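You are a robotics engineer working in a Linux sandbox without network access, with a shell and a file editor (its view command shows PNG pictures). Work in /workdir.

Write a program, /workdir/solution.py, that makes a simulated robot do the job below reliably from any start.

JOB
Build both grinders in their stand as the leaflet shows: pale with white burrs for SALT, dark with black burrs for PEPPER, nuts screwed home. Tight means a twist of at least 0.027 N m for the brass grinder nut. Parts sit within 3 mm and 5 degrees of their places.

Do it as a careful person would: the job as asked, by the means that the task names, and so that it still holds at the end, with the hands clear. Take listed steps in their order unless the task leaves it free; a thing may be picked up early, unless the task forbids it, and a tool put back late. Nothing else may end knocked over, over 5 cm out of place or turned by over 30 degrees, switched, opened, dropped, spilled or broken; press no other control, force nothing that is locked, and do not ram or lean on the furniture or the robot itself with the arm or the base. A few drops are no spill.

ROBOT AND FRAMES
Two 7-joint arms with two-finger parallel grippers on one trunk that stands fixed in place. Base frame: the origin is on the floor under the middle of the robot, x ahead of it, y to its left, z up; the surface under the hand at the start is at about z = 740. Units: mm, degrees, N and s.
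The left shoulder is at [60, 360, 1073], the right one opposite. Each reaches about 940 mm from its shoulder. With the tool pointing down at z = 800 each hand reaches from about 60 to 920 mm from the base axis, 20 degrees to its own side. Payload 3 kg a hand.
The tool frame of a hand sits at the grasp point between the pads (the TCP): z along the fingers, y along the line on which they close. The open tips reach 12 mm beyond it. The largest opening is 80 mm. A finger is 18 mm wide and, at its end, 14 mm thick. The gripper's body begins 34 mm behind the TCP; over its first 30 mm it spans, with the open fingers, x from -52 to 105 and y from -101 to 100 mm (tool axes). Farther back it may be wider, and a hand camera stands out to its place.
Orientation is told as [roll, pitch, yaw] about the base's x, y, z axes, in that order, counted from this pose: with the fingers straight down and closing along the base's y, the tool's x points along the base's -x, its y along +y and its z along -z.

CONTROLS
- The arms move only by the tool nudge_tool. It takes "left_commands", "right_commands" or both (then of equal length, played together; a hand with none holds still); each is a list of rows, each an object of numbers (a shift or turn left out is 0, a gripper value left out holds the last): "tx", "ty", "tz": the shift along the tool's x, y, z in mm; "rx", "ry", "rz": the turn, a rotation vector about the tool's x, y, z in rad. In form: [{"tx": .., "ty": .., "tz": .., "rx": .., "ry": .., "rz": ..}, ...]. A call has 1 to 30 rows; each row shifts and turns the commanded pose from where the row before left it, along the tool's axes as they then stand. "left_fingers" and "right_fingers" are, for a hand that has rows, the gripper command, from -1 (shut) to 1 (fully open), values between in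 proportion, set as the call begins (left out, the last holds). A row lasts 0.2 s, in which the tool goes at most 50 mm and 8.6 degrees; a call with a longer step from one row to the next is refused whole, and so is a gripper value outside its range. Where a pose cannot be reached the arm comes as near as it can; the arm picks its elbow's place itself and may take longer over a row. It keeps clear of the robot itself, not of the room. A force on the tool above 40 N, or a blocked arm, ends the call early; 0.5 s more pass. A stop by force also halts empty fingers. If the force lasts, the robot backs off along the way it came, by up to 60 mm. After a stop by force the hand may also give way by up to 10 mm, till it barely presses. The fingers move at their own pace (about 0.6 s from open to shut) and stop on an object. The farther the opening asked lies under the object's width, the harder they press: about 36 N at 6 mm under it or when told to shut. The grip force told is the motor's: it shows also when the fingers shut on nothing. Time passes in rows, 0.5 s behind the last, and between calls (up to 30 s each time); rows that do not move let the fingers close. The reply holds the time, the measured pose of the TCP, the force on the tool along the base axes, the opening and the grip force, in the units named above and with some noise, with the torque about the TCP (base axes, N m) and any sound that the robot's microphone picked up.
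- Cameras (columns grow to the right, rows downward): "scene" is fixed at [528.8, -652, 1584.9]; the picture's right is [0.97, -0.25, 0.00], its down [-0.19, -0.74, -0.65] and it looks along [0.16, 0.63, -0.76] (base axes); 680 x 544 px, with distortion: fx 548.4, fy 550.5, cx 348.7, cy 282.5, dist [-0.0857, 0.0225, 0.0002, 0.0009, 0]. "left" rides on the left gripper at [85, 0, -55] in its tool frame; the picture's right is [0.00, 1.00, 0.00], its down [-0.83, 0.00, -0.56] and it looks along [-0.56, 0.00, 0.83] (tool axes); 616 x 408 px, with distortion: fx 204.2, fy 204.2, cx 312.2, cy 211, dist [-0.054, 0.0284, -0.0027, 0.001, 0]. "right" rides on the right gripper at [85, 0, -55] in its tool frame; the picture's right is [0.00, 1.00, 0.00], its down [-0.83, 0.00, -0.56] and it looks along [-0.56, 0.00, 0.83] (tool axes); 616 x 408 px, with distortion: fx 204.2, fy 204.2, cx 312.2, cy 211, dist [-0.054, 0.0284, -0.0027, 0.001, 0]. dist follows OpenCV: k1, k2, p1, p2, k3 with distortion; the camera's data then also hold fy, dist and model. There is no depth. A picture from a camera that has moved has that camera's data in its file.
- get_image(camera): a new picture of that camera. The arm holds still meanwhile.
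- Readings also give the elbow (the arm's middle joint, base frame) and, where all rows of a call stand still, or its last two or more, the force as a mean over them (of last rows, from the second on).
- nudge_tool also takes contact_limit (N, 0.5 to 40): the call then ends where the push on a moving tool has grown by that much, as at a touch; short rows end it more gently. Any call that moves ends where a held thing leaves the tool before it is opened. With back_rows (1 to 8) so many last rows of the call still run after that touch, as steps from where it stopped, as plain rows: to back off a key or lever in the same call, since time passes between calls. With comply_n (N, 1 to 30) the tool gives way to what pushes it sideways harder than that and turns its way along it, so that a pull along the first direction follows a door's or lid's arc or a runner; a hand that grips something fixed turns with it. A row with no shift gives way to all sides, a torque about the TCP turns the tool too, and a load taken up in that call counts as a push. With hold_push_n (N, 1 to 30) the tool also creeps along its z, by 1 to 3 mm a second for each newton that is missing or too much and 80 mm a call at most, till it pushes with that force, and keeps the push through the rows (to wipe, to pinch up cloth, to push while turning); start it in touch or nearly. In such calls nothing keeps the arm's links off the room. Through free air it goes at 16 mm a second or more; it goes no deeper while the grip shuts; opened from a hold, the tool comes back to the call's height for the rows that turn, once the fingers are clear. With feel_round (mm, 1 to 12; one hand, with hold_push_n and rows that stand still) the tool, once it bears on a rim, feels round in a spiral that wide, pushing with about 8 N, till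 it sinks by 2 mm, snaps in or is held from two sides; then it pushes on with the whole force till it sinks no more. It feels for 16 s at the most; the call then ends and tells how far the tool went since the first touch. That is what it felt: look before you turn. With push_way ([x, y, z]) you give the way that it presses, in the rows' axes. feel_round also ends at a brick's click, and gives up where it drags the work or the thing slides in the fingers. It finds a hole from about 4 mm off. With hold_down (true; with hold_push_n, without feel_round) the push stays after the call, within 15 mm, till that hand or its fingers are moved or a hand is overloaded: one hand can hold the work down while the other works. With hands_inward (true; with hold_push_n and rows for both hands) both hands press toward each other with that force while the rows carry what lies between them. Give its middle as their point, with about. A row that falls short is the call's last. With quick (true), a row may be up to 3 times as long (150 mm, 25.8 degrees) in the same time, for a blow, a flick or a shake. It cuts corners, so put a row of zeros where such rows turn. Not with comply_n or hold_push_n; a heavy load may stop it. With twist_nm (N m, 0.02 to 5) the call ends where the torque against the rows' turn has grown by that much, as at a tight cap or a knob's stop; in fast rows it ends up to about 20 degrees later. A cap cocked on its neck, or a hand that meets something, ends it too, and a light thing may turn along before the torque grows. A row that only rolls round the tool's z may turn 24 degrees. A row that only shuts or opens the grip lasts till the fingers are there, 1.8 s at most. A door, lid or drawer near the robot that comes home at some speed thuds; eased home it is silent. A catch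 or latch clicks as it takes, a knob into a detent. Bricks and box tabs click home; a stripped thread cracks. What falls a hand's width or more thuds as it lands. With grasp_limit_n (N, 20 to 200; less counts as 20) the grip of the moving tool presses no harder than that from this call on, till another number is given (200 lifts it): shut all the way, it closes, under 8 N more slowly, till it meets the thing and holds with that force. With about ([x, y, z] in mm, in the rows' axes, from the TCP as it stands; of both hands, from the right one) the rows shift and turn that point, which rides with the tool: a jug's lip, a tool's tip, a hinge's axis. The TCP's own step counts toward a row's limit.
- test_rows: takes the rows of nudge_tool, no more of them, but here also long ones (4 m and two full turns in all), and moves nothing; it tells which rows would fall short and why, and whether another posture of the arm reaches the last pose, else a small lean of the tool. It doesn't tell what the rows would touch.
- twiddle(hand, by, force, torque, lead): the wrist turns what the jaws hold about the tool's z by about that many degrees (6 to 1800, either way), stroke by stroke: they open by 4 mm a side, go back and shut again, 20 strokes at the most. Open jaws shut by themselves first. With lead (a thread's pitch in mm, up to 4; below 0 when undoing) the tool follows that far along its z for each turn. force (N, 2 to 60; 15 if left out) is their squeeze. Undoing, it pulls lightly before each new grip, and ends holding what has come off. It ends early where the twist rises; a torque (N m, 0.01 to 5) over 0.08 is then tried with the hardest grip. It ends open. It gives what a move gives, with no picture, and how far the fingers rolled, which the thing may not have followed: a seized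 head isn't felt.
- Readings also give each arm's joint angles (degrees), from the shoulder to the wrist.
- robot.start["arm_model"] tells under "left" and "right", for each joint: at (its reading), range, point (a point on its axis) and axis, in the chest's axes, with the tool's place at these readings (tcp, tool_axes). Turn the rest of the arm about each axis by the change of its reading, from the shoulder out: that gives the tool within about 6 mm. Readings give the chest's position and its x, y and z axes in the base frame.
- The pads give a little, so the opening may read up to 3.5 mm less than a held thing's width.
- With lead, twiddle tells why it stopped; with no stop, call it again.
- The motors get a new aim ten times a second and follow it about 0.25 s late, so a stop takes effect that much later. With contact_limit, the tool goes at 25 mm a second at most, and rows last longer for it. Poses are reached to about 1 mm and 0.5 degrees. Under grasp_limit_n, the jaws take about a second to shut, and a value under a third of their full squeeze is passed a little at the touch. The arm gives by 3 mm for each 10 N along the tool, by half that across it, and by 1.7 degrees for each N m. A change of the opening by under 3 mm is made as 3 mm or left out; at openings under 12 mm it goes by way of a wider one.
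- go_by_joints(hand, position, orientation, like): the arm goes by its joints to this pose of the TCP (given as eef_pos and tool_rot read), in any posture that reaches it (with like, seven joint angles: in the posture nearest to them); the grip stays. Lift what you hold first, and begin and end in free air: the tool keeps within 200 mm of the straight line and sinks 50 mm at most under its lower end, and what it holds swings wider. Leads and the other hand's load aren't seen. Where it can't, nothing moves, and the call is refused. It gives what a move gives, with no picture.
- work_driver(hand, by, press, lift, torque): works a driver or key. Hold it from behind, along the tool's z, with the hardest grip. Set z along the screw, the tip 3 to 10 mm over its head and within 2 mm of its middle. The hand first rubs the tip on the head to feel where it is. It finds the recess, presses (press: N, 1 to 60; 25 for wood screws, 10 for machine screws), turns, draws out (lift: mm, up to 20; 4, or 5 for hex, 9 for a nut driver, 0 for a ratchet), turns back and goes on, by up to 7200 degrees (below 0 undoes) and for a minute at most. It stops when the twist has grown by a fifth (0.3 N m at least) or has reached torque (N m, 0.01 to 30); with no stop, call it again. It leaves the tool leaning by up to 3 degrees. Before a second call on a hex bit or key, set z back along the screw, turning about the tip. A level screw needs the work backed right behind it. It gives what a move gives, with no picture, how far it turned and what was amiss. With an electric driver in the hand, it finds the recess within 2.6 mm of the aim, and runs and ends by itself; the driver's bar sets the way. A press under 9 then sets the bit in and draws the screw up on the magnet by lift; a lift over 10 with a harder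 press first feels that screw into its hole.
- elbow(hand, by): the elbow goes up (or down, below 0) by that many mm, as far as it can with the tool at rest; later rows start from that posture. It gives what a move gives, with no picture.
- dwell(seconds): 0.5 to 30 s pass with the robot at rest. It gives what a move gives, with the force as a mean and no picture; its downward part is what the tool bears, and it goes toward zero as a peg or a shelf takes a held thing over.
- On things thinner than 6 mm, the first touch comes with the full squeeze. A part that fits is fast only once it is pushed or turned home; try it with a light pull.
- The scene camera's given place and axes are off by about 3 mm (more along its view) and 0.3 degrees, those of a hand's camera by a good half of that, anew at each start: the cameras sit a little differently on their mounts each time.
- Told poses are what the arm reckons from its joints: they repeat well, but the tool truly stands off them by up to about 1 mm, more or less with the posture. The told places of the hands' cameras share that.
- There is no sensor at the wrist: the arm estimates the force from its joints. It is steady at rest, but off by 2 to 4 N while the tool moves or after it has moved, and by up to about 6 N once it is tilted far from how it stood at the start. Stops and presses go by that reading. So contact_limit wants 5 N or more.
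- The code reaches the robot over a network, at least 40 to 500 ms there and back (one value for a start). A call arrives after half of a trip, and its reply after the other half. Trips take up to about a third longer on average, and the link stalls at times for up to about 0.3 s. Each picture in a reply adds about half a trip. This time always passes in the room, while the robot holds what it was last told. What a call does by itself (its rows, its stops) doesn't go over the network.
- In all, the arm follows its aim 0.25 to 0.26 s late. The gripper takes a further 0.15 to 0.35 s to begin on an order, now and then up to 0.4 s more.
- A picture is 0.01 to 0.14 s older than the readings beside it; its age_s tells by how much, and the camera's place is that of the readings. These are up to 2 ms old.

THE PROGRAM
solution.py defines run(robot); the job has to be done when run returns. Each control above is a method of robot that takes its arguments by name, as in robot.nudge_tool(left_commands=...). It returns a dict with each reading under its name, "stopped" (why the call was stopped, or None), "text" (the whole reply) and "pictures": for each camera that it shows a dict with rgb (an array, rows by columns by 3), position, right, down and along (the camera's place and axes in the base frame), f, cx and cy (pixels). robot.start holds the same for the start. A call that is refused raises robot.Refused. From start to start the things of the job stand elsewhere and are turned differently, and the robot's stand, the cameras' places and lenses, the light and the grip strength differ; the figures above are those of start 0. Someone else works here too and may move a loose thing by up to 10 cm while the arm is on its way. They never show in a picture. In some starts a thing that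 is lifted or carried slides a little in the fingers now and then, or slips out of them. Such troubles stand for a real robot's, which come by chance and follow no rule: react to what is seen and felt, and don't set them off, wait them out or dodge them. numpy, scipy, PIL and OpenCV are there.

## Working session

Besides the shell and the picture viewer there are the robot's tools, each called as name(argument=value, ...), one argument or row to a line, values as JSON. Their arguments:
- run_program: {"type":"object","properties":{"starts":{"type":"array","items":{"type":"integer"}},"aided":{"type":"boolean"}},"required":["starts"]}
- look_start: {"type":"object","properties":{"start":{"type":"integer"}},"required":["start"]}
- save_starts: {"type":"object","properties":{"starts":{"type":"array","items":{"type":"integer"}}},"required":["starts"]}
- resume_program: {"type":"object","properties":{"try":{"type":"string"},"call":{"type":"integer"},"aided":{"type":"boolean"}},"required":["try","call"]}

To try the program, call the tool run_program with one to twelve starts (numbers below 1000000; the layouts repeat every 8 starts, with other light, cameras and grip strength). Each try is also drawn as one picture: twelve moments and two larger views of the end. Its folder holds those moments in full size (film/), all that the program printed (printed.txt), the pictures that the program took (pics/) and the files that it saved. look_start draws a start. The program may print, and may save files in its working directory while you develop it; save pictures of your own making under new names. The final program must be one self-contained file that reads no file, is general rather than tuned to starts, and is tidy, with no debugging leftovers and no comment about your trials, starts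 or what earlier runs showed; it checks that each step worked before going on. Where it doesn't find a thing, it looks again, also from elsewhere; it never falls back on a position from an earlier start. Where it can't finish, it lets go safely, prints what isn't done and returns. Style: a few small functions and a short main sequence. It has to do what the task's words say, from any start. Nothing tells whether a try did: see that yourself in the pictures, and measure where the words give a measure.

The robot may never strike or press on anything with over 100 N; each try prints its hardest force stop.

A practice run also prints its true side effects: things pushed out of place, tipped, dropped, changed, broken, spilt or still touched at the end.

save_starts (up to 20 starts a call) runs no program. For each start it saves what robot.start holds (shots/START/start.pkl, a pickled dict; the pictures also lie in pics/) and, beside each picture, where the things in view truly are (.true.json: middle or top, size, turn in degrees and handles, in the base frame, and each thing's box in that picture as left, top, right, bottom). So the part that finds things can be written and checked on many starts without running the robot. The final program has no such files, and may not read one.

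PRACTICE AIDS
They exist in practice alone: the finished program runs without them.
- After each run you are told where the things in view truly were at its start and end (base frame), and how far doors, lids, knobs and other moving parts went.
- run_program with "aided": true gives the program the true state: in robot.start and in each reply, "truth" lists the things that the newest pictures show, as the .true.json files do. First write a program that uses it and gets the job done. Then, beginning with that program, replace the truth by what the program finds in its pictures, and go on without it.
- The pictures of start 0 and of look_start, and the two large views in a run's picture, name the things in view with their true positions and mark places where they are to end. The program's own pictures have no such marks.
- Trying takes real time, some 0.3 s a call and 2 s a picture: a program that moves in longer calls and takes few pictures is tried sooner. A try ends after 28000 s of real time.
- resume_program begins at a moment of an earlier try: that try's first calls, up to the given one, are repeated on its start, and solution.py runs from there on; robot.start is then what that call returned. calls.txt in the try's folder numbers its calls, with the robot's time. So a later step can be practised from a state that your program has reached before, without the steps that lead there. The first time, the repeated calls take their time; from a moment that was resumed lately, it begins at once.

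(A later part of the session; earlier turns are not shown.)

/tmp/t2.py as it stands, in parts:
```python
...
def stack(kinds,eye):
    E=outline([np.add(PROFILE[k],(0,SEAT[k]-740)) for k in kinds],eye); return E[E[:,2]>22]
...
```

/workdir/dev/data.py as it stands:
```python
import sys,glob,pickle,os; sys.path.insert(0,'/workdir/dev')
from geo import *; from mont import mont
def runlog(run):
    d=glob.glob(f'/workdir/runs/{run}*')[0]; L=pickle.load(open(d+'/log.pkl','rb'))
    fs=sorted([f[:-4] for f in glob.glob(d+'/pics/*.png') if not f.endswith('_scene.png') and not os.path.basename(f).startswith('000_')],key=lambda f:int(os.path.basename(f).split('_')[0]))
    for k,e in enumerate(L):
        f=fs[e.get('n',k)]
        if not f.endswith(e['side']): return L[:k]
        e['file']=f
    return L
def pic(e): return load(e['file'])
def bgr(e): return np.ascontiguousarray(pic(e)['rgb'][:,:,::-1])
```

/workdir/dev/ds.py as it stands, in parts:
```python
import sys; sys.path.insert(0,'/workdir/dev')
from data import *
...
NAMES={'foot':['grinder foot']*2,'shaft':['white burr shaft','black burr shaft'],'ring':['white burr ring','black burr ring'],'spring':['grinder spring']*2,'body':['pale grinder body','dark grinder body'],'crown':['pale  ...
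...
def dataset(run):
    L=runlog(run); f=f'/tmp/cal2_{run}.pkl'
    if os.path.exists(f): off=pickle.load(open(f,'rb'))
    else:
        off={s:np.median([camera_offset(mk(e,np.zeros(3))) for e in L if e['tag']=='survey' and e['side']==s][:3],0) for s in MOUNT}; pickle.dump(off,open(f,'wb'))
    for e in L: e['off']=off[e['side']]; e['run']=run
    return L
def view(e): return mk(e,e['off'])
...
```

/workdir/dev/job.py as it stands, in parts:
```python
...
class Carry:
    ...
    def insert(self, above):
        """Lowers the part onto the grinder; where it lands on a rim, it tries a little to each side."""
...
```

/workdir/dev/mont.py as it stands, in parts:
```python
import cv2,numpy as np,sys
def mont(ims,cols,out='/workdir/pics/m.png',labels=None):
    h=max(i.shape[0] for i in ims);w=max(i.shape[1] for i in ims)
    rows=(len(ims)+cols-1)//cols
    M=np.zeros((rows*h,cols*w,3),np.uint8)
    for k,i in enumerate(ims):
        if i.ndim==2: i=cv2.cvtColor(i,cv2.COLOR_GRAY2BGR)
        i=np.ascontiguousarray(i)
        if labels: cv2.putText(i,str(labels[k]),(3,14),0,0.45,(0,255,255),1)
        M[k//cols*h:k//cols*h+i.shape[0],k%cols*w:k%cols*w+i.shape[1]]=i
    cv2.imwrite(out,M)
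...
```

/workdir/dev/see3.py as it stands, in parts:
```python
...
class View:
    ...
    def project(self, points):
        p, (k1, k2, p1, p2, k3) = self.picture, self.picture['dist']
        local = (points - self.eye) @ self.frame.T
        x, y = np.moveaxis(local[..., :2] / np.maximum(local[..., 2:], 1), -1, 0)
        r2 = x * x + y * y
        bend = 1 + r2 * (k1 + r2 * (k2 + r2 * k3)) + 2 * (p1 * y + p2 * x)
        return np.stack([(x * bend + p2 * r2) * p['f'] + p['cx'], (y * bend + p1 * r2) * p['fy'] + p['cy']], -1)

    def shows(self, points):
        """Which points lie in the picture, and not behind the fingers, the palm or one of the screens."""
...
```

run_program(
  starts=[16,17,18,19,20,21,22,23],
  aided=true,
)

```text
start 16: the program ran to its end; ended at 855 s after 485 calls; force stops 0; side effects: none; picture: runs/026_start16/film.png
truly, at the start (base frame, mm): grinder stand middle [774.0, -31.0, 751.0], turned -74.0 degrees; grinder foot middle [640.0, 118.0, 751.0], turned -84.0 degrees; white burr shaft middle [861.0, -310.0, 818.0], turned -86.0 degrees; white burr ring middle [654.0, 252.0, 749.0], turned -58.0 degrees; grinder spring middle [829.0, 127.0, 751.0], turned -107.0 degrees; pale grinder body middle [895.0, 302.0, 785.0], turned -94.0 degrees; pale grinder crown middle [784.0, 278.0, 759.0], turned -73.0 degrees; grinder foot middle [646.0, -42.0, 751.0], turned -58.0 degrees; black burr shaft middle [856.0, -240.0, 818.0], turned -86.0 degrees; black burr ring middle [632.0, -233.0, 749.0], turned -67.0 degrees; grinder spring middle [809.0, -176.0, 751.0], turned -97.0 degrees; dark grinder body middle [813.0, 193.0, 785.0], turned -80.0 degrees; dark grinder crown middle [707.0, -288.0, 759.0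], turned -72.0 degrees; brass grinder nut middle [886.0, 370.0, 748.0], turned -130.0 degrees; brass grinder nut middle [752.0, -381.0, 748.0], turned -68.0 degrees; drying rack arm middle [761.0, 528.0, 760.0], turned -90.0 degrees
truly, at the end (base frame, mm): 
truly, parts that move: pizza box lid flap turns from 90 (shut) to 0 (open) degrees: 0 at the start, 0 to 0 on the way, 0 at the end

start 17: the program ran to its end; ended at 762 s after 478 calls; force stops 0; side effects: grinder salt shaft was dropped, not set down; grinder pepper shaft was dropped, not set down; grinder pepper ring was dropped, not set down; grinder salt body was dropped, not set down; grinder salt foot was dropped, not set down; picture: runs/026_start17/film.png
truly, at the start (base frame, mm): grinder stand middle [758.0, -1.0, 751.0], turned -119.0 degrees; grinder foot middle [665.0, 177.0, 751.0], turned -83.0 degrees; white burr shaft middle [856.0, -281.0, 818.0], turned -94.0 degrees; white burr ring middle [681.0, 270.0, 749.0], turned -91.0 degrees; grinder spring middle [813.0, 178.0, 751.0], turned -104.0 degrees; pale grinder body middle [902.0, 324.0, 785.0], turned -79.0 degrees; pale grinder crown middle [746.0, 245.0, 759.0], turned -105.0 degrees; grinder foot middle [626.0, -187.0, 751.0], turned -103.0 degrees; black burr shaft middle [861.0, -211.0, 818.0], turned -94.0 degrees; black burr ring middle [693.0, -197.0, 749.0], turned -88.0 degrees; grinder spring middle [775.0, -186.0, 751.0], turned -58.0 degrees; dark grinder body middle [880.0, 205.0, 785.0], turned -113.0 degrees; dark grinder crown middle [725.0, -281.0, 759.0], turned -54.0 degrees; brass grinder nut middle [634.0, 282.0, 748.0], turned -66.0 degrees; brass grinder nut middle [675.0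, -379.0, 748.0], turned -61.0 degrees; shaft block middle [859.0, -246.0, 749.0], turned -94.0 degrees
truly, at the end (base frame, mm): 
truly, parts that move: pizza box lid flap turns from 90 (shut) to 0 (open) degrees: 0 at the start, 0 to 0 on the way, 0 at the end

start 18: the program ran to its end; ended at 734 s after 468 calls; force stops 0; side effects: grinder pepper ring was dropped, not set down; grinder pepper foot was dropped, not set down; grinder salt shaft was dropped, not set down; grinder salt body was dropped, not set down; grinder pepper shaft was dropped, not set down; picture: runs/026_start18/film.png
truly, at the start (base frame, mm): grinder stand middle [770.0, -1.0, 751.0], turned -118.0 degrees; grinder foot middle [627.0, 104.0, 751.0], turned -116.0 degrees; white burr shaft middle [852.0, -321.0, 818.0], turned -96.0 degrees; white burr ring middle [672.0, 284.0, 749.0], turned -64.0 degrees; grinder spring middle [806.0, 140.0, 751.0], turned -116.0 degrees; pale grinder body middle [916.0, 318.0, 785.0], turned -74.0 degrees; pale grinder crown middle [747.0, 248.0, 759.0], turned -95.0 degrees; grinder foot middle [641.0, -180.0, 751.0], turned -54.0 degrees; black burr shaft middle [860.0, -251.0, 818.0], turned -96.0 degrees; black burr ring middle [715.0, -317.0, 749.0], turned -88.0 degrees; grinder spring middle [774.0, -176.0, 751.0], turned -123.0 degrees; dark grinder body middle [882.0, 238.0, 785.0], turned -97.0 degrees; dark grinder crown middle [751.0, -239.0, 759.0], turned -77.0 degrees; brass grinder nut middle [684.0, 372.0, 748.0], turned -53.0 degrees; brass grinder nut middle [627.0, -342.0, 748.0], turned -121.0 degrees; drying rack arm middle [761.0, 528.0, 760.0], turned -90.0 degrees
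truly, at the end (base frame, mm): grinder stand middle [770.0, -1.0, 751.0], turned -118.0 degrees; grinder foot middle [622.0, 106.0, 751.0], turned -115.0 degrees; white burr shaft middle [933.0, -305.0, 758.0], turned -81.0 degrees; white burr ring middle [696.0, 280.0, 749.0], turned -65.0 degrees; grinder spring middle [859.0, 177.0, 747.0], turned 139.0 degrees; pale grinder body middle [809.0, 306.0, 766.0], turned -85.0 degrees; pale grinder crown middle [978.0, 247.0, 760.0], turned -84.0 degrees; grinder foot middle [648.0, -184.0, 751.0], turned -53.0 degrees; black burr shaft middle [792.0, -148.0, 748.0], turned 82.0 degrees; black burr ring middle [799.0, -298.0, 749.0], turned -93.0 degrees; grinder spring middle [630.0, -127.0, 747.0], turned -92.0 degrees; dark grinder body middle [908.0, 147.0, 785.0], turned -95.0 degrees; dark grinder crown middle [599.0, -241.0, 761.0], turned -78.0 degrees; brass grinder nut middle [579.0, 417.0, 748.0], turned -164.0 degrees; brass grinder nut middle [578.0, -261.0, 748.0], turned 159.0 degrees; drying rack arm middle [761.0, 528.0, 760.0], turned -90.0 degrees
truly, parts that move: pizza box lid flap turns from 90 (shut) to 0 (open) degrees: 0 at the start, 0 to 0 on the way, 0 at the end

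start 19: the program ran to its end; ended at 715 s after 436 calls; force stops 0; side effects: none; picture: runs/026_start19/film.png
truly, at the start (base frame, mm): grinder stand middle [751.0, -5.0, 751.0], turned -72.0 degrees; grinder foot middle [624.0, 141.0, 751.0], turned -111.0 degrees; white burr shaft middle [899.0, -243.0, 818.0], turned -93.0 degrees; white burr ring middle [716.0, 292.0, 749.0], turned -110.0 degrees; grinder spring middle [682.0, 160.0, 751.0], turned -93.0 degrees; pale grinder body middle [941.0, 270.0, 785.0], turned -58.0 degrees; pale grinder crown middle [844.0, 216.0, 759.0], turned -83.0 degrees; grinder foot middle [628.0, -90.0, 751.0], turned -111.0 degrees; black burr shaft middle [903.0, -173.0, 818.0], turned -93.0 degrees; black burr ring middle [696.0, -254.0, 749.0], turned -89.0 degrees; grinder spring middle [719.0, -210.0, 751.0], turned -71.0 degrees; dark grinder body middle [892.0, 137.0, 785.0], turned -107.0 degrees; dark grinder crown middle [801.0, -259.0, 759.0], turned -85.0 degrees; brass grinder nut middle [686.0, 368.0, 748.0], turned -111.0 degrees; brass grinder nut middle [737.0, -390.0, 748.0], turned -79.0 degrees; drying rack arm middle [761.0, 528.0, 760.0], turned -90.0 degrees
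truly, at the end (base frame, mm): 
truly, parts that move: pizza box lid flap turns from 90 (shut) to 0 (open) degrees: 0 at the start, 0 to 0 on the way, 0 at the end

start 20: the program ran to its end; ended at 637 s after 448 calls; force stops 0; side effects: grinder pepper ring was dropped, not set down; grinder salt body was dropped, not set down; grinder salt foot was dropped, not set down; grinder pepper foot was dropped, not set down; picture: runs/026_start20/film.png
truly, at the start (base frame, mm): grinder stand middle [796.0, -44.0, 751.0], turned -113.0 degrees; grinder foot middle [697.0, 143.0, 751.0], turned -89.0 degrees; white burr shaft middle [864.0, -289.0, 818.0], turned -91.0 degrees; white burr ring middle [633.0, 185.0, 749.0], turned -94.0 degrees; grinder spring middle [670.0, 88.0, 751.0], turned -66.0 degrees; pale grinder body middle [945.0, 263.0, 785.0], turned -91.0 degrees; pale grinder crown middle [748.0, 289.0, 759.0], turned -101.0 degrees; grinder foot middle [654.0, -128.0, 751.0], turned -99.0 degrees; black burr shaft middle [865.0, -219.0, 818.0], turned -91.0 degrees; black burr ring middle [643.0, -224.0, 749.0], turned -97.0 degrees; grinder spring middle [684.0, -192.0, 751.0], turned -88.0 degrees; dark grinder body middle [855.0, 249.0, 785.0], turned -78.0 degrees; dark grinder crown middle [742.0, -258.0, 759.0], turned -68.0 degrees; brass grinder nut middle [792.0, 399.0, 748.0], turned -122.0 degrees; brass grinder nut middle [640.0, -280.0, 748.0], turned -94.0 degrees
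truly, at the end (base frame, mm): grinder stand middle [796.0, -44.0, 751.0], turned -113.0 degrees; grinder foot middle [693.0, 131.0, 751.0], turned -52.0 degrees; white burr shaft middle [782.0, -292.0, 758.0], turned -89.0 degrees; white burr ring middle [660.0, 171.0, 749.0], turned -163.0 degrees; grinder spring middle [626.0, 41.0, 747.0], turned -43.0 degrees; pale grinder body middle [873.0, 420.0, 766.0], turned -4.0 degrees; pale grinder crown middle [751.0, 288.0, 759.0], turned -100.0 degrees; grinder foot middle [647.0, -128.0, 751.0], turned -98.0 degrees; black burr shaft middle [967.0, -210.0, 782.0], turned -87.0 degrees; black burr ring middle [635.0, -308.0, 757.0], turned 175.0 degrees; grinder spring middle [623.0, -167.0, 747.0], turned -112.0 degrees; dark grinder body middle [977.0, 240.0, 766.0], turned 135.0 degrees; dark grinder crown middle [670.0, -267.0, 764.0], turned -99.0 degrees; brass grinder nut middle [759.0, 346.0, 750.0], turned 153.0 degrees; brass grinder nut middle [638.0, -283.0, 748.0], turned -89.0 degrees; drying rack arm middle [761.0, 528.0, 760.0], turned -90.0 degrees
truly, parts that move: pizza box lid flap turns from 90 (shut) to 0 (open) degrees: 0 at the start, 0 to 0 on the way, 0 at the end

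start 21: the program ran to its end; ended at 727 s after 468 calls; force stops 0; side effects: grinder salt shaft was dropped, not set down; grinder salt body was dropped, not set down; grinder pepper body was dropped, not set down; grinder pepper ring was dropped, not set down; picture: runs/026_start21/film.png
truly, at the start (base frame, mm): grinder stand middle [751.0, -7.0, 751.0], turned -69.0 degrees; grinder foot middle [638.0, 165.0, 751.0], turned -82.0 degrees; white burr shaft middle [882.0, -197.0, 818.0], turned -94.0 degrees; white burr ring middle [620.0, 236.0, 749.0], turned -115.0 degrees; grinder spring middle [793.0, 160.0, 751.0], turned -57.0 degrees; pale grinder body middle [861.0, 341.0, 785.0], turned -113.0 degrees; pale grinder crown middle [763.0, 289.0, 759.0], turned -73.0 degrees; grinder foot middle [624.0, -183.0, 751.0], turned -105.0 degrees; black burr shaft middle [887.0, -127.0, 818.0], turned -94.0 degrees; black burr ring middle [800.0, -182.0, 749.0], turned -104.0 degrees; grinder spring middle [718.0, -186.0, 751.0], turned -82.0 degrees; dark grinder body middle [859.0, 238.0, 785.0], turned -100.0 degrees; dark grinder crown middle [762.0, -290.0, 759.0], turned -97.0 degrees; brass grinder nut middle [725.0, 222.0, 748.0], turned -81.0 degrees; brass grinder nut middle [799.0, -387.0, 748.0], turned -89.0 degrees; drying rack arm middle [761.0, 528.0, 760.0], turned -90.0 degrees
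truly, at the end (base frame, mm): 
truly, parts that move: pizza box lid flap turns from 90 (shut) to 0 (open) degrees: 0 at the start, 0 to 0 on the way, 0 at the end

start 22: the program ran to its end; ended at 869 s after 459 calls; force stops 0; side effects: grinder salt ring on the floor; grinder salt foot was dropped, not set down; grinder pepper foot was dropped, not set down; grinder salt body was dropped, not set down; picture: runs/026_start22/film.png
truly, at the start (base frame, mm): grinder stand middle [800.0, -47.0, 751.0], turned -96.0 degrees; grinder foot middle [682.0, 97.0, 751.0], turned -61.0 degrees; white burr shaft middle [898.0, -236.0, 818.0], turned -91.0 degrees; white burr ring middle [621.0, 222.0, 749.0], turned -87.0 degrees; grinder spring middle [776.0, 208.0, 751.0], turned -70.0 degrees; pale grinder body middle [887.0, 310.0, 785.0], turned -85.0 degrees; pale grinder crown middle [694.0, 192.0, 759.0], turned -97.0 degrees; grinder foot middle [651.0, -44.0, 751.0], turned -122.0 degrees; black burr shaft middle [899.0, -166.0, 818.0], turned -91.0 degrees; black burr ring middle [600.0, -201.0, 749.0], turned -93.0 degrees; grinder spring middle [730.0, -221.0, 751.0], turned -98.0 degrees; dark grinder body middle [837.0, 167.0, 785.0], turned -104.0 degrees; dark grinder crown middle [684.0, -278.0, 759.0], turned -105.0 degrees; brass grinder nut middle [643.0, 359.0, 748.0], turned -91.0 degrees; brass grinder nut middle [787.0, -398.0, 748.0], turned -126.0 degrees; drying rack arm middle [761.0, 528.0, 760.0], turned -90.0 degrees
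truly, at the end (base frame, mm): grinder stand middle [800.0, -47.0, 751.0], turned -96.0 degrees; grinder foot middle [677.0, 100.0, 751.0], turned -61.0 degrees; white burr shaft middle [810.0, -468.0, 748.0], turned -170.0 degrees; grinder spring middle [725.0, 266.0, 747.0], turned 33.0 degrees; pale grinder body middle [979.0, 297.0, 766.0], turned -99.0 degrees; grinder foot middle [646.0, -41.0, 751.0], turned -122.0 degrees; black burr shaft middle [962.0, -182.0, 758.0], turned -104.0 degrees; black burr ring middle [661.0, -204.0, 749.0], turned -93.0 degrees; grinder spring middle [630.0, -251.0, 747.0], turned -55.0 degrees; dark grinder body middle [754.0, 114.0, 785.0], turned -72.0 degrees; dark grinder crown middle [753.0, -304.0, 760.0], turned -119.0 degrees; brass grinder nut middle [787.0, -399.0, 748.0], turned -126.0 degrees; drying rack arm middle [761.0, 528.0, 760.0], turned -90.0 degrees; drying rack arm middle [761.0, 573.0, 760.0], turned -90.0 degrees; drying rack arm middle [761.0, 618.0, 760.0], turned -90.0 degrees; pizza box lid flap middle [780.0, -592.0, 741.0], turned to 0.0 degrees (shut 90.0, open 0.0)
truly, parts that move: pizza box lid flap turns from 90 (shut) to 0 (open) degrees: 0 at the start, 0 to 0 on the way, 0 at the end

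start 23: the program ran to its end; ended at 620 s after 421 calls; force stops 0; side effects: grinder salt body on the floor; grinder salt foot was dropped, not set down; grinder pepper shaft was dropped, not set down; grinder pepper ring was dropped, not set down; picture: runs/026_start23/film.png
truly, at the start (base frame, mm): grinder stand middle [790.0, -44.0, 751.0], turned -77.0 degrees; grinder foot middle [630.0, 120.0, 751.0], turned -88.0 degrees; white burr shaft middle [889.0, -323.0, 818.0], turned -72.0 degrees; white burr ring middle [690.0, 238.0, 749.0], turned -98.0 degrees; grinder spring middle [818.0, 222.0, 751.0], turned -63.0 degrees; pale grinder body middle [854.0, 316.0, 785.0], turned -95.0 degrees; pale grinder crown middle [772.0, 286.0, 759.0], turned -116.0 degrees; grinder foot middle [641.0, -142.0, 751.0], turned -78.0 degrees; black burr shaft middle [867.0, -257.0, 818.0], turned -72.0 degrees; black burr ring middle [684.0, -215.0, 749.0], turned -123.0 degrees; grinder spring middle [800.0, -206.0, 751.0], turned -69.0 degrees; dark grinder body middle [890.0, 216.0, 785.0], turned -102.0 degrees; dark grinder crown middle [778.0, -263.0, 759.0], turned -84.0 degrees; brass grinder nut middle [660.0, 312.0, 748.0], turned -126.0 degrees; brass grinder nut middle [625.0, -257.0, 748.0], turned -96.0 degrees; shaft block middle [878.0, -290.0, 749.0], turned -72.0 degrees
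truly, at the end (base frame, mm): grinder stand middle [790.0, -44.0, 751.0], turned -77.0 degrees; grinder foot middle [634.0, 119.0, 751.0], turned -88.0 degrees; white burr shaft middle [958.0, -373.0, 758.0], turned -147.0 degrees; white burr ring middle [785.0, 196.0, 749.0], turned -100.0 degrees; grinder spring middle [820.0, 156.0, 747.0], turned -7.0 degrees; pale grinder crown middle [835.0, 250.0, 760.0], turned -94.0 degrees; grinder foot middle [645.0, -140.0, 751.0], turned -79.0 degrees; black burr shaft middle [984.0, -227.0, 748.0], turned -69.0 degrees; black burr ring middle [757.0, -227.0, 749.0], turned -148.0 degrees; grinder spring middle [799.0, -167.0, 747.0], turned 134.0 degrees; dark grinder body middle [987.0, 272.0, 766.0], turned -58.0 degrees; dark grinder crown middle [776.0, -267.0, 759.0], turned -100.0 degrees; brass grinder nut middle [667.0, 311.0, 748.0], turned -65.0 degrees; brass grinder nut middle [594.0, -340.0, 748.0], turned -93.0 degrees; drying rack arm middle [761.0, 528.0, 760.0], turned -90.0 degrees; drying rack arm middle [761.0, 573.0, 760.0], turned -90.0 degrees
truly, parts that move: pizza box lid flap turns from 90 (shut) to 0 (open) degrees: 0 at the start, 0 to 0 on the way, 0 at the end
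```

```bash
cd /workdir; for s in 16 17 18 19 20 21 22 23; do grep -h "DROP" runs/026_start$s/dev.txt | sed "s/^[0-9]* DROP/$s/"; done | sort -k2,2 -k4,4n | tr -d "'()[]," | awk '{printf "%s%s s%s h%s d%s t%s z%s r%s | ", $2,$3,$1,$4,$5,$6,$9,$10} NR%4==0{print ""}'; echo; grep -h '!!' runs/026_start*/dev.txt | grep -v "sound" | cut -c1-150 | head -30
```

```text
body1 s23 h80 d16 t92 z766.0 r112 | body1 s16 h88 d-10 t92 z766.0 r136 | body1 s18 h95 d-1 t0 z785.0 r95 | body1 s20 h96 d8 t92 z766.0 r122 | 
body1 s19 h105 d3 tNone z r | body0 s23 h106 d-6 tNone z r | body1 s22 h129 d-4 t0 z785.0 r98 | body0 s22 h134 d8 t92 z766.0 r93 | 
body1 s21 h139 d-17 tNone z r | body0 s16 h141 d-13 t0 z785.0 r2 | body0 s21 h141 d-5 t92 z766.0 r73 | body1 s17 h144 d15 t92 z766.0 r119 | 
body0 s20 h152 d-18 t92 z766.0 r110 | body0 s18 h155 d-9 t92 z766.0 r107 | body0 s17 h162 d-7 t92 z766.0 r83 | body0 s19 h170 d15 t0 z785.0 r0 | 
crown0 s22 h84 d-18 t138 z764.0 r46 | crown1 s23 h84 d-19 t0 z759.0 r8 | crown0 s19 h95 d-6 t0 z759.0 r0 | crown1 s17 h108 d8 t0 z759.0 r0 | 
crown1 s19 h116 d-19 t0 z759.0 r0 | crown0 s20 h116 d0 t0 z759.0 r3 | crown0 s18 h122 d11 t0 z759.0 r0 | crown0 s23 h131 d-18 t180 z760.0 r70 | 
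crown1 s22 h134 d7 t180 z760.0 r74 | crown1 s20 h135 d-12 t138 z764.0 r73 | crown0 s17 h151 d-3 t39 z761.0 r13 | crown0 s21 h161 d16 t38 z762.0 r7 | 
crown1 s16 h164 d0 t0 z759.0 r0 | crown1 s18 h166 d-7 t0 z759.0 r0 | crown1 s21 h171 d7 t0 z759.0 r0 | crown0 s16 h180 d4 t0 z759.0 r0 | 
foot0 s21 h71 d-16 t0 z751.0 r11 | foot1 s17 h74 d-8 t0 z751.0 r0 | foot0 s18 h79 d-10 t0 z751.0 r5 | foot1 s19 h87 d-7 t0 z751.0 r0 | 
foot0 s16 h96 d16 t0 z751.0 r0 | foot1 s21 h106 d5 t0 z751.0 r0 | foot1 s23 h116 d7 t0 z751.0 r4 | foot0 s23 h127 d2 t0 z751.0 r4 | 
foot0 s19 h131 d-14 t0 z751.0 r11 | foot0 s20 h154 d-2 t0 z751.0 r13 | foot0 s22 h166 d-11 t0 z751.0 r6 | foot0 s17 h167 d14 t0 z751.0 r15 | 
foot1 s20 h167 d-11 t0 z751.0 r7 | foot1 s16 h168 d7 t0 z751.0 r0 | foot1 s18 h169 d11 t0 z751.0 r8 | foot1 s22 h173 d-9 t0 z751.0 r6 | 
nut0 s16 h77 d-19 t0 z748.0 r0 | nut1 s17 h80 d16 t0 z748.0 r0 | nut1 s23 h85 d3 t0 z748.0 r89 | nut1 s18 h93 d-1 t0 z748.0 r0 | 
nut0 s22 h94 d-19 t88 z750.0 r116 | nut1 s16 h95 d-8 t0 z748.0 r0 | nut1 s21 h97 d-11 t0 z748.0 r0 | nut1 s22 h105 d-1 t0 z748.0 r1 | 
nut0 s20 h130 d-12 t87 z750.0 r62 | nut0 s19 h131 d20 t0 z748.0 r0 | nut0 s17 h143 d-10 t180 z748.0 r19 | nut0 s18 h168 d-16 t180 z748.0 r114 | 
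nut0 s23 h168 d-5 t180 z748.0 r7 | nut0 s21 h177 d-9 t46 z750.0 r75 | nut1 s19 h180 d3 t0 z748.0 r0 | ring1 s19 h70 d13 t0 z749.0 r0 | 
ring0 s17 h89 d5 t0 z749.0 r26 | ring1 s22 h100 d15 t0 z749.0 r61 | ring0 s18 h102 d15 t0 z749.0 r24 | ring0 s19 h103 d-19 t90 z757.0 r41 | 
ring0 s16 h109 d-17 t0 z749.0 r0 | ring1 s23 h114 d18 t0 z749.0 r74 | ring1 s16 h115 d18 t0 z749.0 r0 | ring1 s21 h123 d-18 t0 z749.0 r0 | 
ring0 s20 h137 d16 t0 z749.0 r33 | ring1 s17 h142 d9 t0 z749.0 r32 | ring0 s23 h156 d2 t0 z749.0 r104 | ring1 s18 h157 d12 t0 z749.0 r0 | 
ring0 s22 h158 d-4 t0 z749.0 r0 | ring1 s20 h160 d20 t90 z757.0 r84 | ring0 s21 h168 d-2 t0 z749.0 r3 | shaft1 s21 h78 d7 t79 z763.0 r97 | 
shaft1 s19 h81 d-10 t0 z818.0 r0 | shaft0 s20 h82 d3 t102 z758.0 r83 | shaft1 s17 h93 d11 t102 z758.0 r76 | shaft0 s22 h100 d17 t0 z818.0 r0 | 
shaft1 s20 h106 d16 t58 z782.0 r102 | shaft0 s19 h113 d-3 t0 z818.0 r0 | shaft0 s23 h118 d-12 t102 z758.0 r85 | shaft1 s16 h120 d-4 t0 z818.0 r0 | 
shaft1 s23 h127 d16 t94 z748.0 r120 | shaft1 s18 h140 d4 t94 z748.0 r123 | shaft0 s16 h142 d1 t0 z818.0 r0 | shaft0 s18 h147 d-9 t102 z758.0 r83 | 
shaft0 s17 h153 d8 t102 z758.0 r75 | spring0 s18 h74 d12 t90 z747.0 r65 | spring0 s20 h82 d-14 t90 z747.0 r64 | spring0 s22 h83 d-9 t90 z747.0 r77 | 
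spring0 s23 h83 d-15 t90 z747.0 r66 | spring1 s19 h84 d6 t0 z751.0 r0 | spring0 s19 h96 d-11 t0 z751.0 r0 | spring1 s16 h103 d-8 t0 z751.0 r0 | 
spring1 s20 h108 d-8 t90 z747.0 r66 | spring1 s17 h110 d19 t0 z751.0 r0 | spring0 s17 h130 d10 t90 z747.0 r110 | spring1 s23 h130 d-6 t90 z747.0 r39 | 
spring1 s22 h137 d-15 t90 z747.0 r104 | spring1 s18 h142 d2 t90 z747.0 r143 | spring1 s21 h149 d12 t90 z747.0 r62 | spring0 s21 h153 d12 t90 z747.0 r108 | 
spring0 s16 h155 d-1 t0 z751.0 r0 | 
84      !! stop nudge_tool stopped in row 3 (left hand): the held thing left the tool; the commanded pose is now the measured one
78      !! stop nudge_tool stopped in row 4 (left hand): the held thing left the tool; the commanded pose is now the measured one
237 !! ('nut', 1) no hand gets at the nut for PEPPER
190 !! ('shaft', 0) the right hand does not get to [ 882. -198. 1043.]
209 !! ('shaft', 1) the right hand does not get to [ 899. -166. 1033.]
```

```bash
cd /workdir; cat > /tmp/a.py <<'E'
import sys; sys.path.insert(0,'/workdir/dev')
from ds import *
ims=[]
for s in range(16,24):
    run=f'026_start{s}'; L=dataset(run)
    T={}
    for e in L:
        if e['tag'] in('survey2','close'):
            for t in e['truth']:
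                if t['name'] in sum(NAMES.values(),[]): T[t['name'],round(t['centre'][0]/8),round(t['centre'][1]/8)]=t
    print(s,len(L),' | '.join(f"{t['name'].replace('grinder ','').replace('burr ','')} {t['centre'][0]:.0f},{t['centre'][1]:.0f},{t['centre'][2]:.0f} t{t['tilt']}" for k,t in sorted(T.items())))
    V=[view(e) for e in L if e['tag']=='survey2']
    G=np.stack(np.meshgrid(np.arange(1060,560,-1.2), np.arange(540,-540,-1.2), 750, indexing='ij'), -1)[:, :, 0]
    best=np.full(G.shape[:2],1e9); im=np.zeros(G.shape,np.uint8)
    for v in V:
        d=np.linalg.norm((G-v.eye)[...,:2],axis=-1); ok=v.shows(G)&(d<best); best[ok]=d[ok]
        im[ok]=cv2.remap(gam(v.picture['rgb'],.7),v.project(G).astype(np.float32),None,cv2.INTER_LINEAR)[ok]
    ims.append(im)
mont(ims,2,'/workdir/pics/m.png',list(range(16,24)))
E
python /tmp/a.py
```

```text
16 90 
17 89 
18 86 black ring 799,-298,749 t0 | black shaft 792,-148,748 t94 | brass nut 578,-261,748 t180 | brass nut 579,417,748 t180 | dark body 908,147,785 t0 | dark crown 599,-241,761 t40 | foot 622,106,751 t0 | foot 648,-184,751 t0 | spring 630,-127,747 t90 | spring 859,177,747 t90 | pale body 809,306,766 t92 | pale crown 978,247,760 t180 | white ring 696,280,749 t0 | white shaft 933,-305,758 t102
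19 81 
20 83 black ring 635,-308,757 t90 | black shaft 967,-210,782 t58 | brass nut 638,-283,748 t0 | brass nut 759,346,750 t87 | dark body 977,240,766 t92 | dark crown 670,-267,764 t138 | foot 647,-128,751 t0 | foot 693,131,751 t0 | spring 623,-167,747 t90 | spring 626,41,747 t90 | pale body 873,420,766 t92 | pale crown 751,288,759 t0 | white ring 660,171,749 t0 | white shaft 782,-292,758 t102
21 85 
22 83 black ring 661,-204,749 t0 | black shaft 962,-182,758 t102 | brass nut 661,474,750 t88 | brass nut 787,-399,748 t0 | dark body 754,114,785 t0 | dark crown 753,-304,760 t180 | foot 646,-41,751 t0 | foot 677,100,751 t0 | spring 630,-251,747 t90 | spring 725,266,747 t90 | pale body 979,297,766 t92 | pale crown 649,202,763 t137 | white ring -543,2925,17 t90 | white shaft 810,-468,748 t94
23 78 black ring 757,-227,749 t0 | black shaft 984,-227,748 t94 | brass nut 594,-340,748 t0 | brass nut 667,311,748 t180 | dark body 987,272,766 t92 | dark crown 776,-267,759 t0 | foot 634,119,751 t0 | foot 645,-140,751 t0 | spring 799,-167,747 t90 | spring 820,156,747 t90 | pale body 683,440,26 t92 | pale crown 835,250,760 t180 | white ring 785,196,749 t0 | white shaft 958,-373,758 t102
```

View /workdir/pics/m.png

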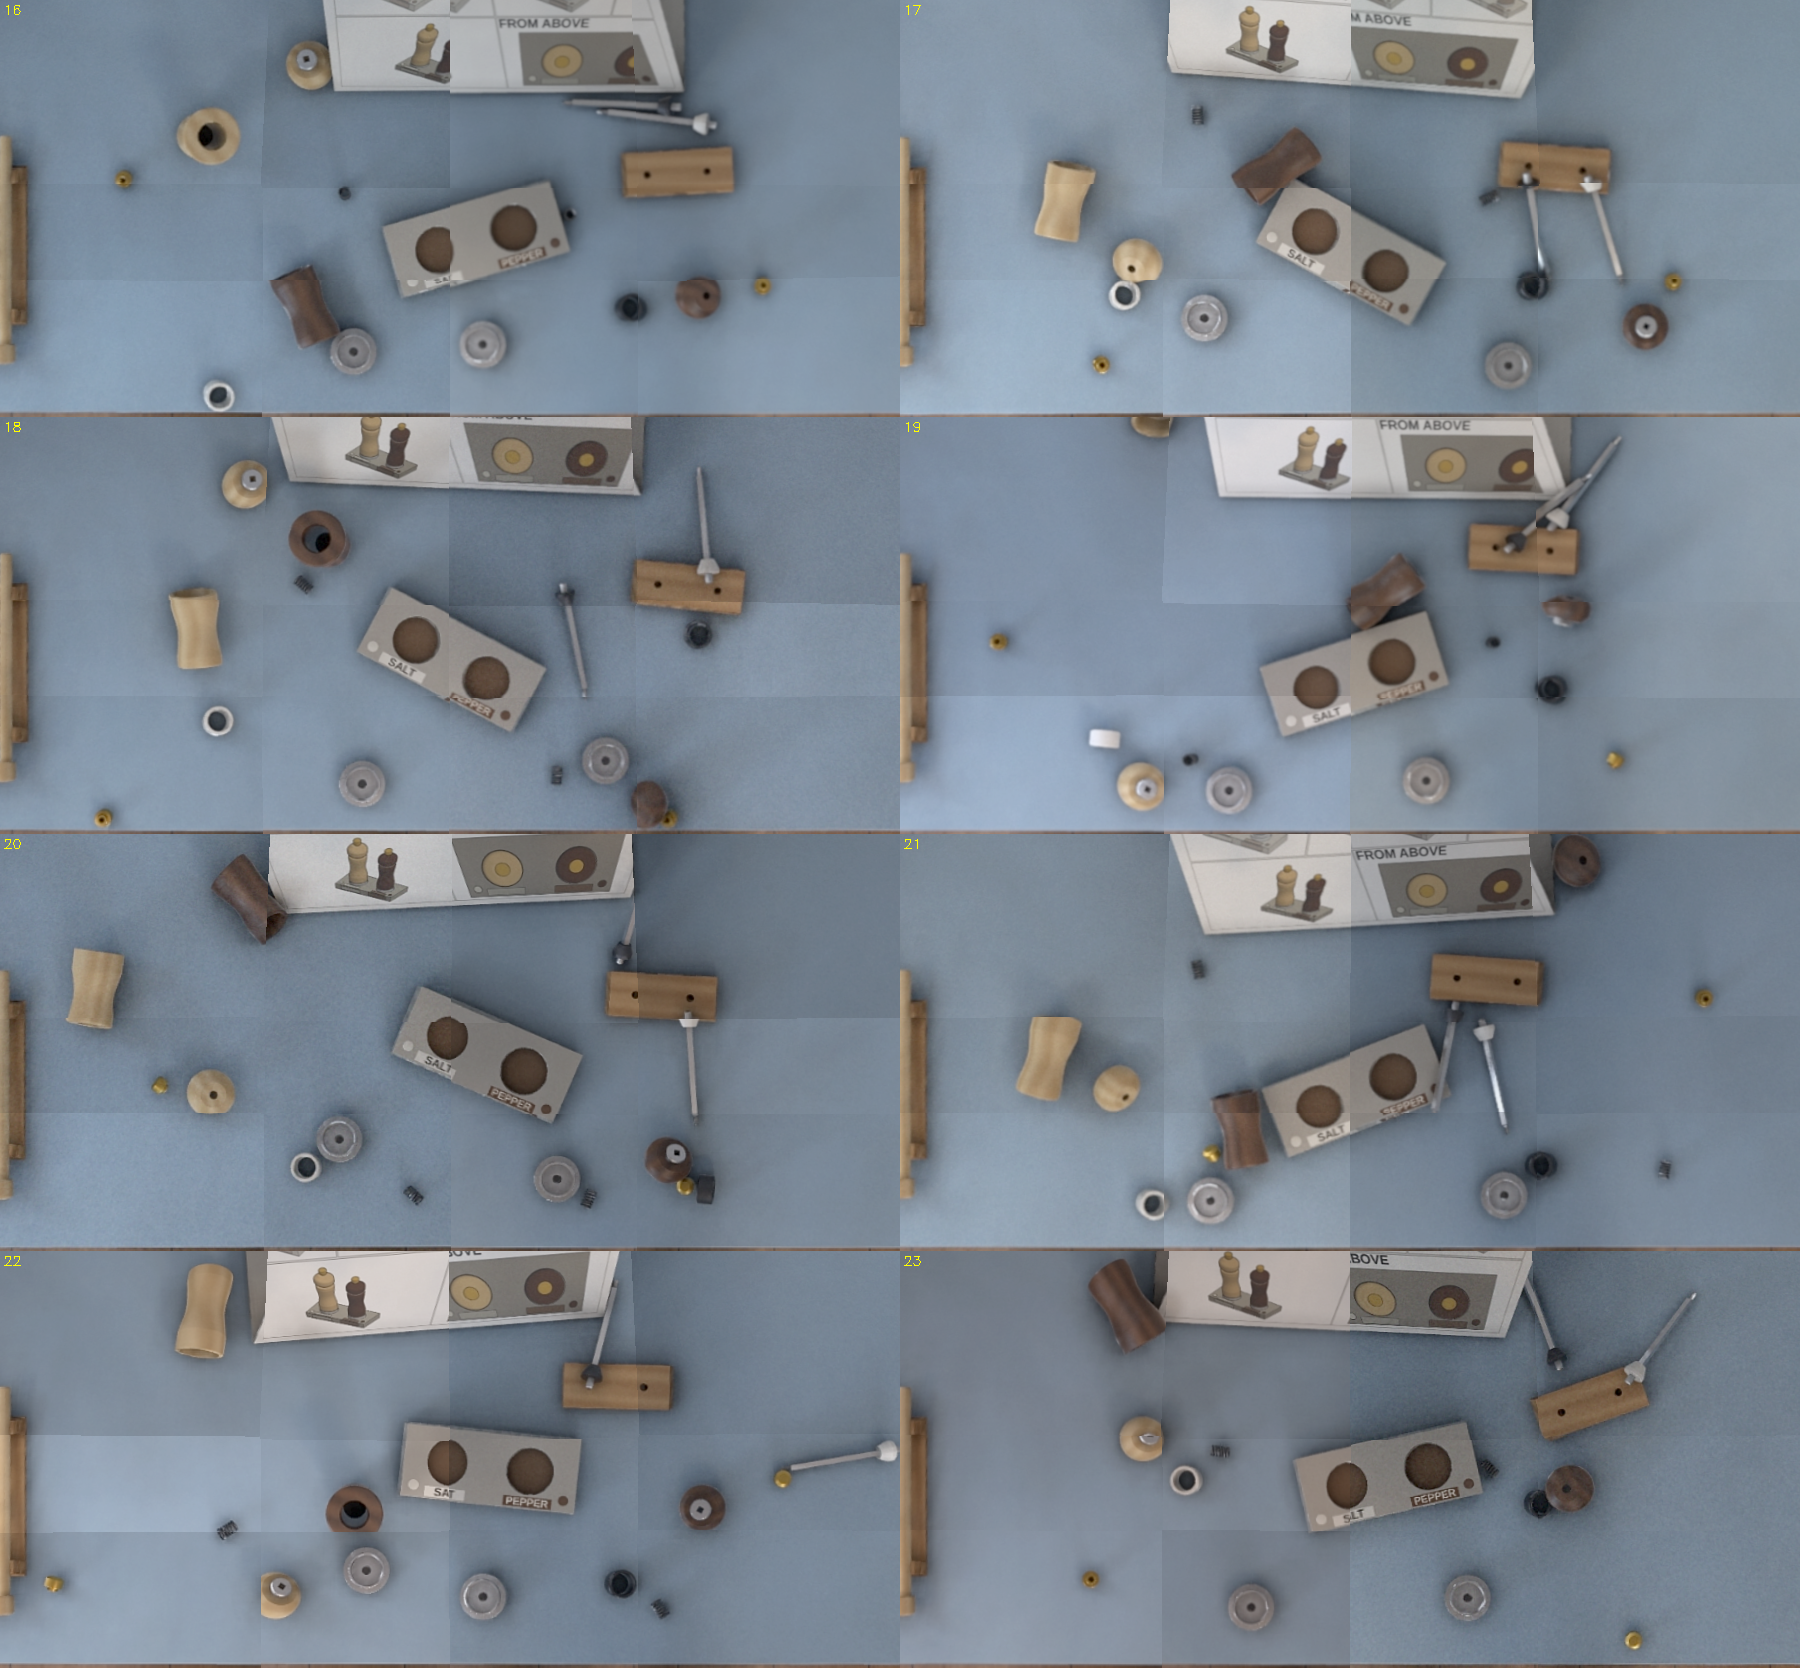

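```bash
cd /workdir; cat > /tmp/a.py <<'E'
import sys; sys.path.insert(0,'/workdir/dev')
from ds import *
for s in (16,17,19,21):
    L=dataset(f'026_start{s}'); print(s,[ (e['tag'][:2],len(e['truth'] or [])) for e in L][10:28])
ims=[];lab=[]
for s,kind,i in [(20,'crown',1),(20,'nut',0),(18,'nut',0),(18,'crown',1),(20,'ring',1),(18,'spring',0),(18,'body',0),(18,'shaft',0)]:
    L=dataset(f'026_start{s}')
    es=[e for e in L if e['tag']=='close' and e['kind']==kind and e['i']==i]
    for e in (es+es)[:4]:
        v=view(e); c=np.int32(v.project(np.r_[e['spot'][:2],752.]))
        h=(110,55) if kind in('body','shaft') else (66,33); sc=440/2/h[0]
        ims.append(cv2.warpAffine(gam(v.picture['rgb'],.7),np.float32([[sc,0,sc*(h[0]-c[0])],[0,sc,sc*(h[1]-c[1])]]),(440,220),flags=cv2.INTER_CUBIC)); lab.append(f"{s} {kind} z{e['pose'][2]:.0f} L{e['pose'][4]:.0f}")
mont(ims,4,'/workdir/pics/m.png',lab)
E
python /tmp/a.py
```

```text
16 [('su', 16), ('su', 16), ('dr', 16), ('dr', 16), ('dr', 0), ('dr', 0), ('dr', 0), ('dr', 0), ('dr', 0), ('dr', 0), ('dr', 0), ('dr', 0), ('dr', 0), ('dr', 0), ('dr', 0), ('dr', 0), ('su', 0), ('su', 0)]
17 [('su', 16), ('su', 16), ('dr', 16), ('dr', 16), ('dr', 16), ('dr', 16), ('dr', 16), ('dr', 16), ('dr', 16), ('dr', 16), ('dr', 16), ('dr', 16), ('dr', 0), ('dr', 0), ('dr', 0), ('dr', 0), ('su', 0), ('su', 0)]
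19 [('su', 16), ('su', 16), ('dr', 16), ('dr', 16), ('dr', 16), ('dr', 16), ('dr', 0), ('dr', 0), ('dr', 0), ('dr', 0), ('dr', 0), ('dr', 0), ('dr', 0), ('dr', 0), ('dr', 0), ('dr', 0), ('su', 0), ('su', 0)]
21 [('su', 16), ('su', 16), ('dr', 16), ('dr', 16), ('dr', 16), ('dr', 16), ('dr', 16), ('dr', 16), ('dr', 16), ('dr', 16), ('dr', 16), ('dr', 16), ('dr', 0), ('dr', 0), ('dr', 0), ('su', 0), ('su', 0), ('su', 0)]
```

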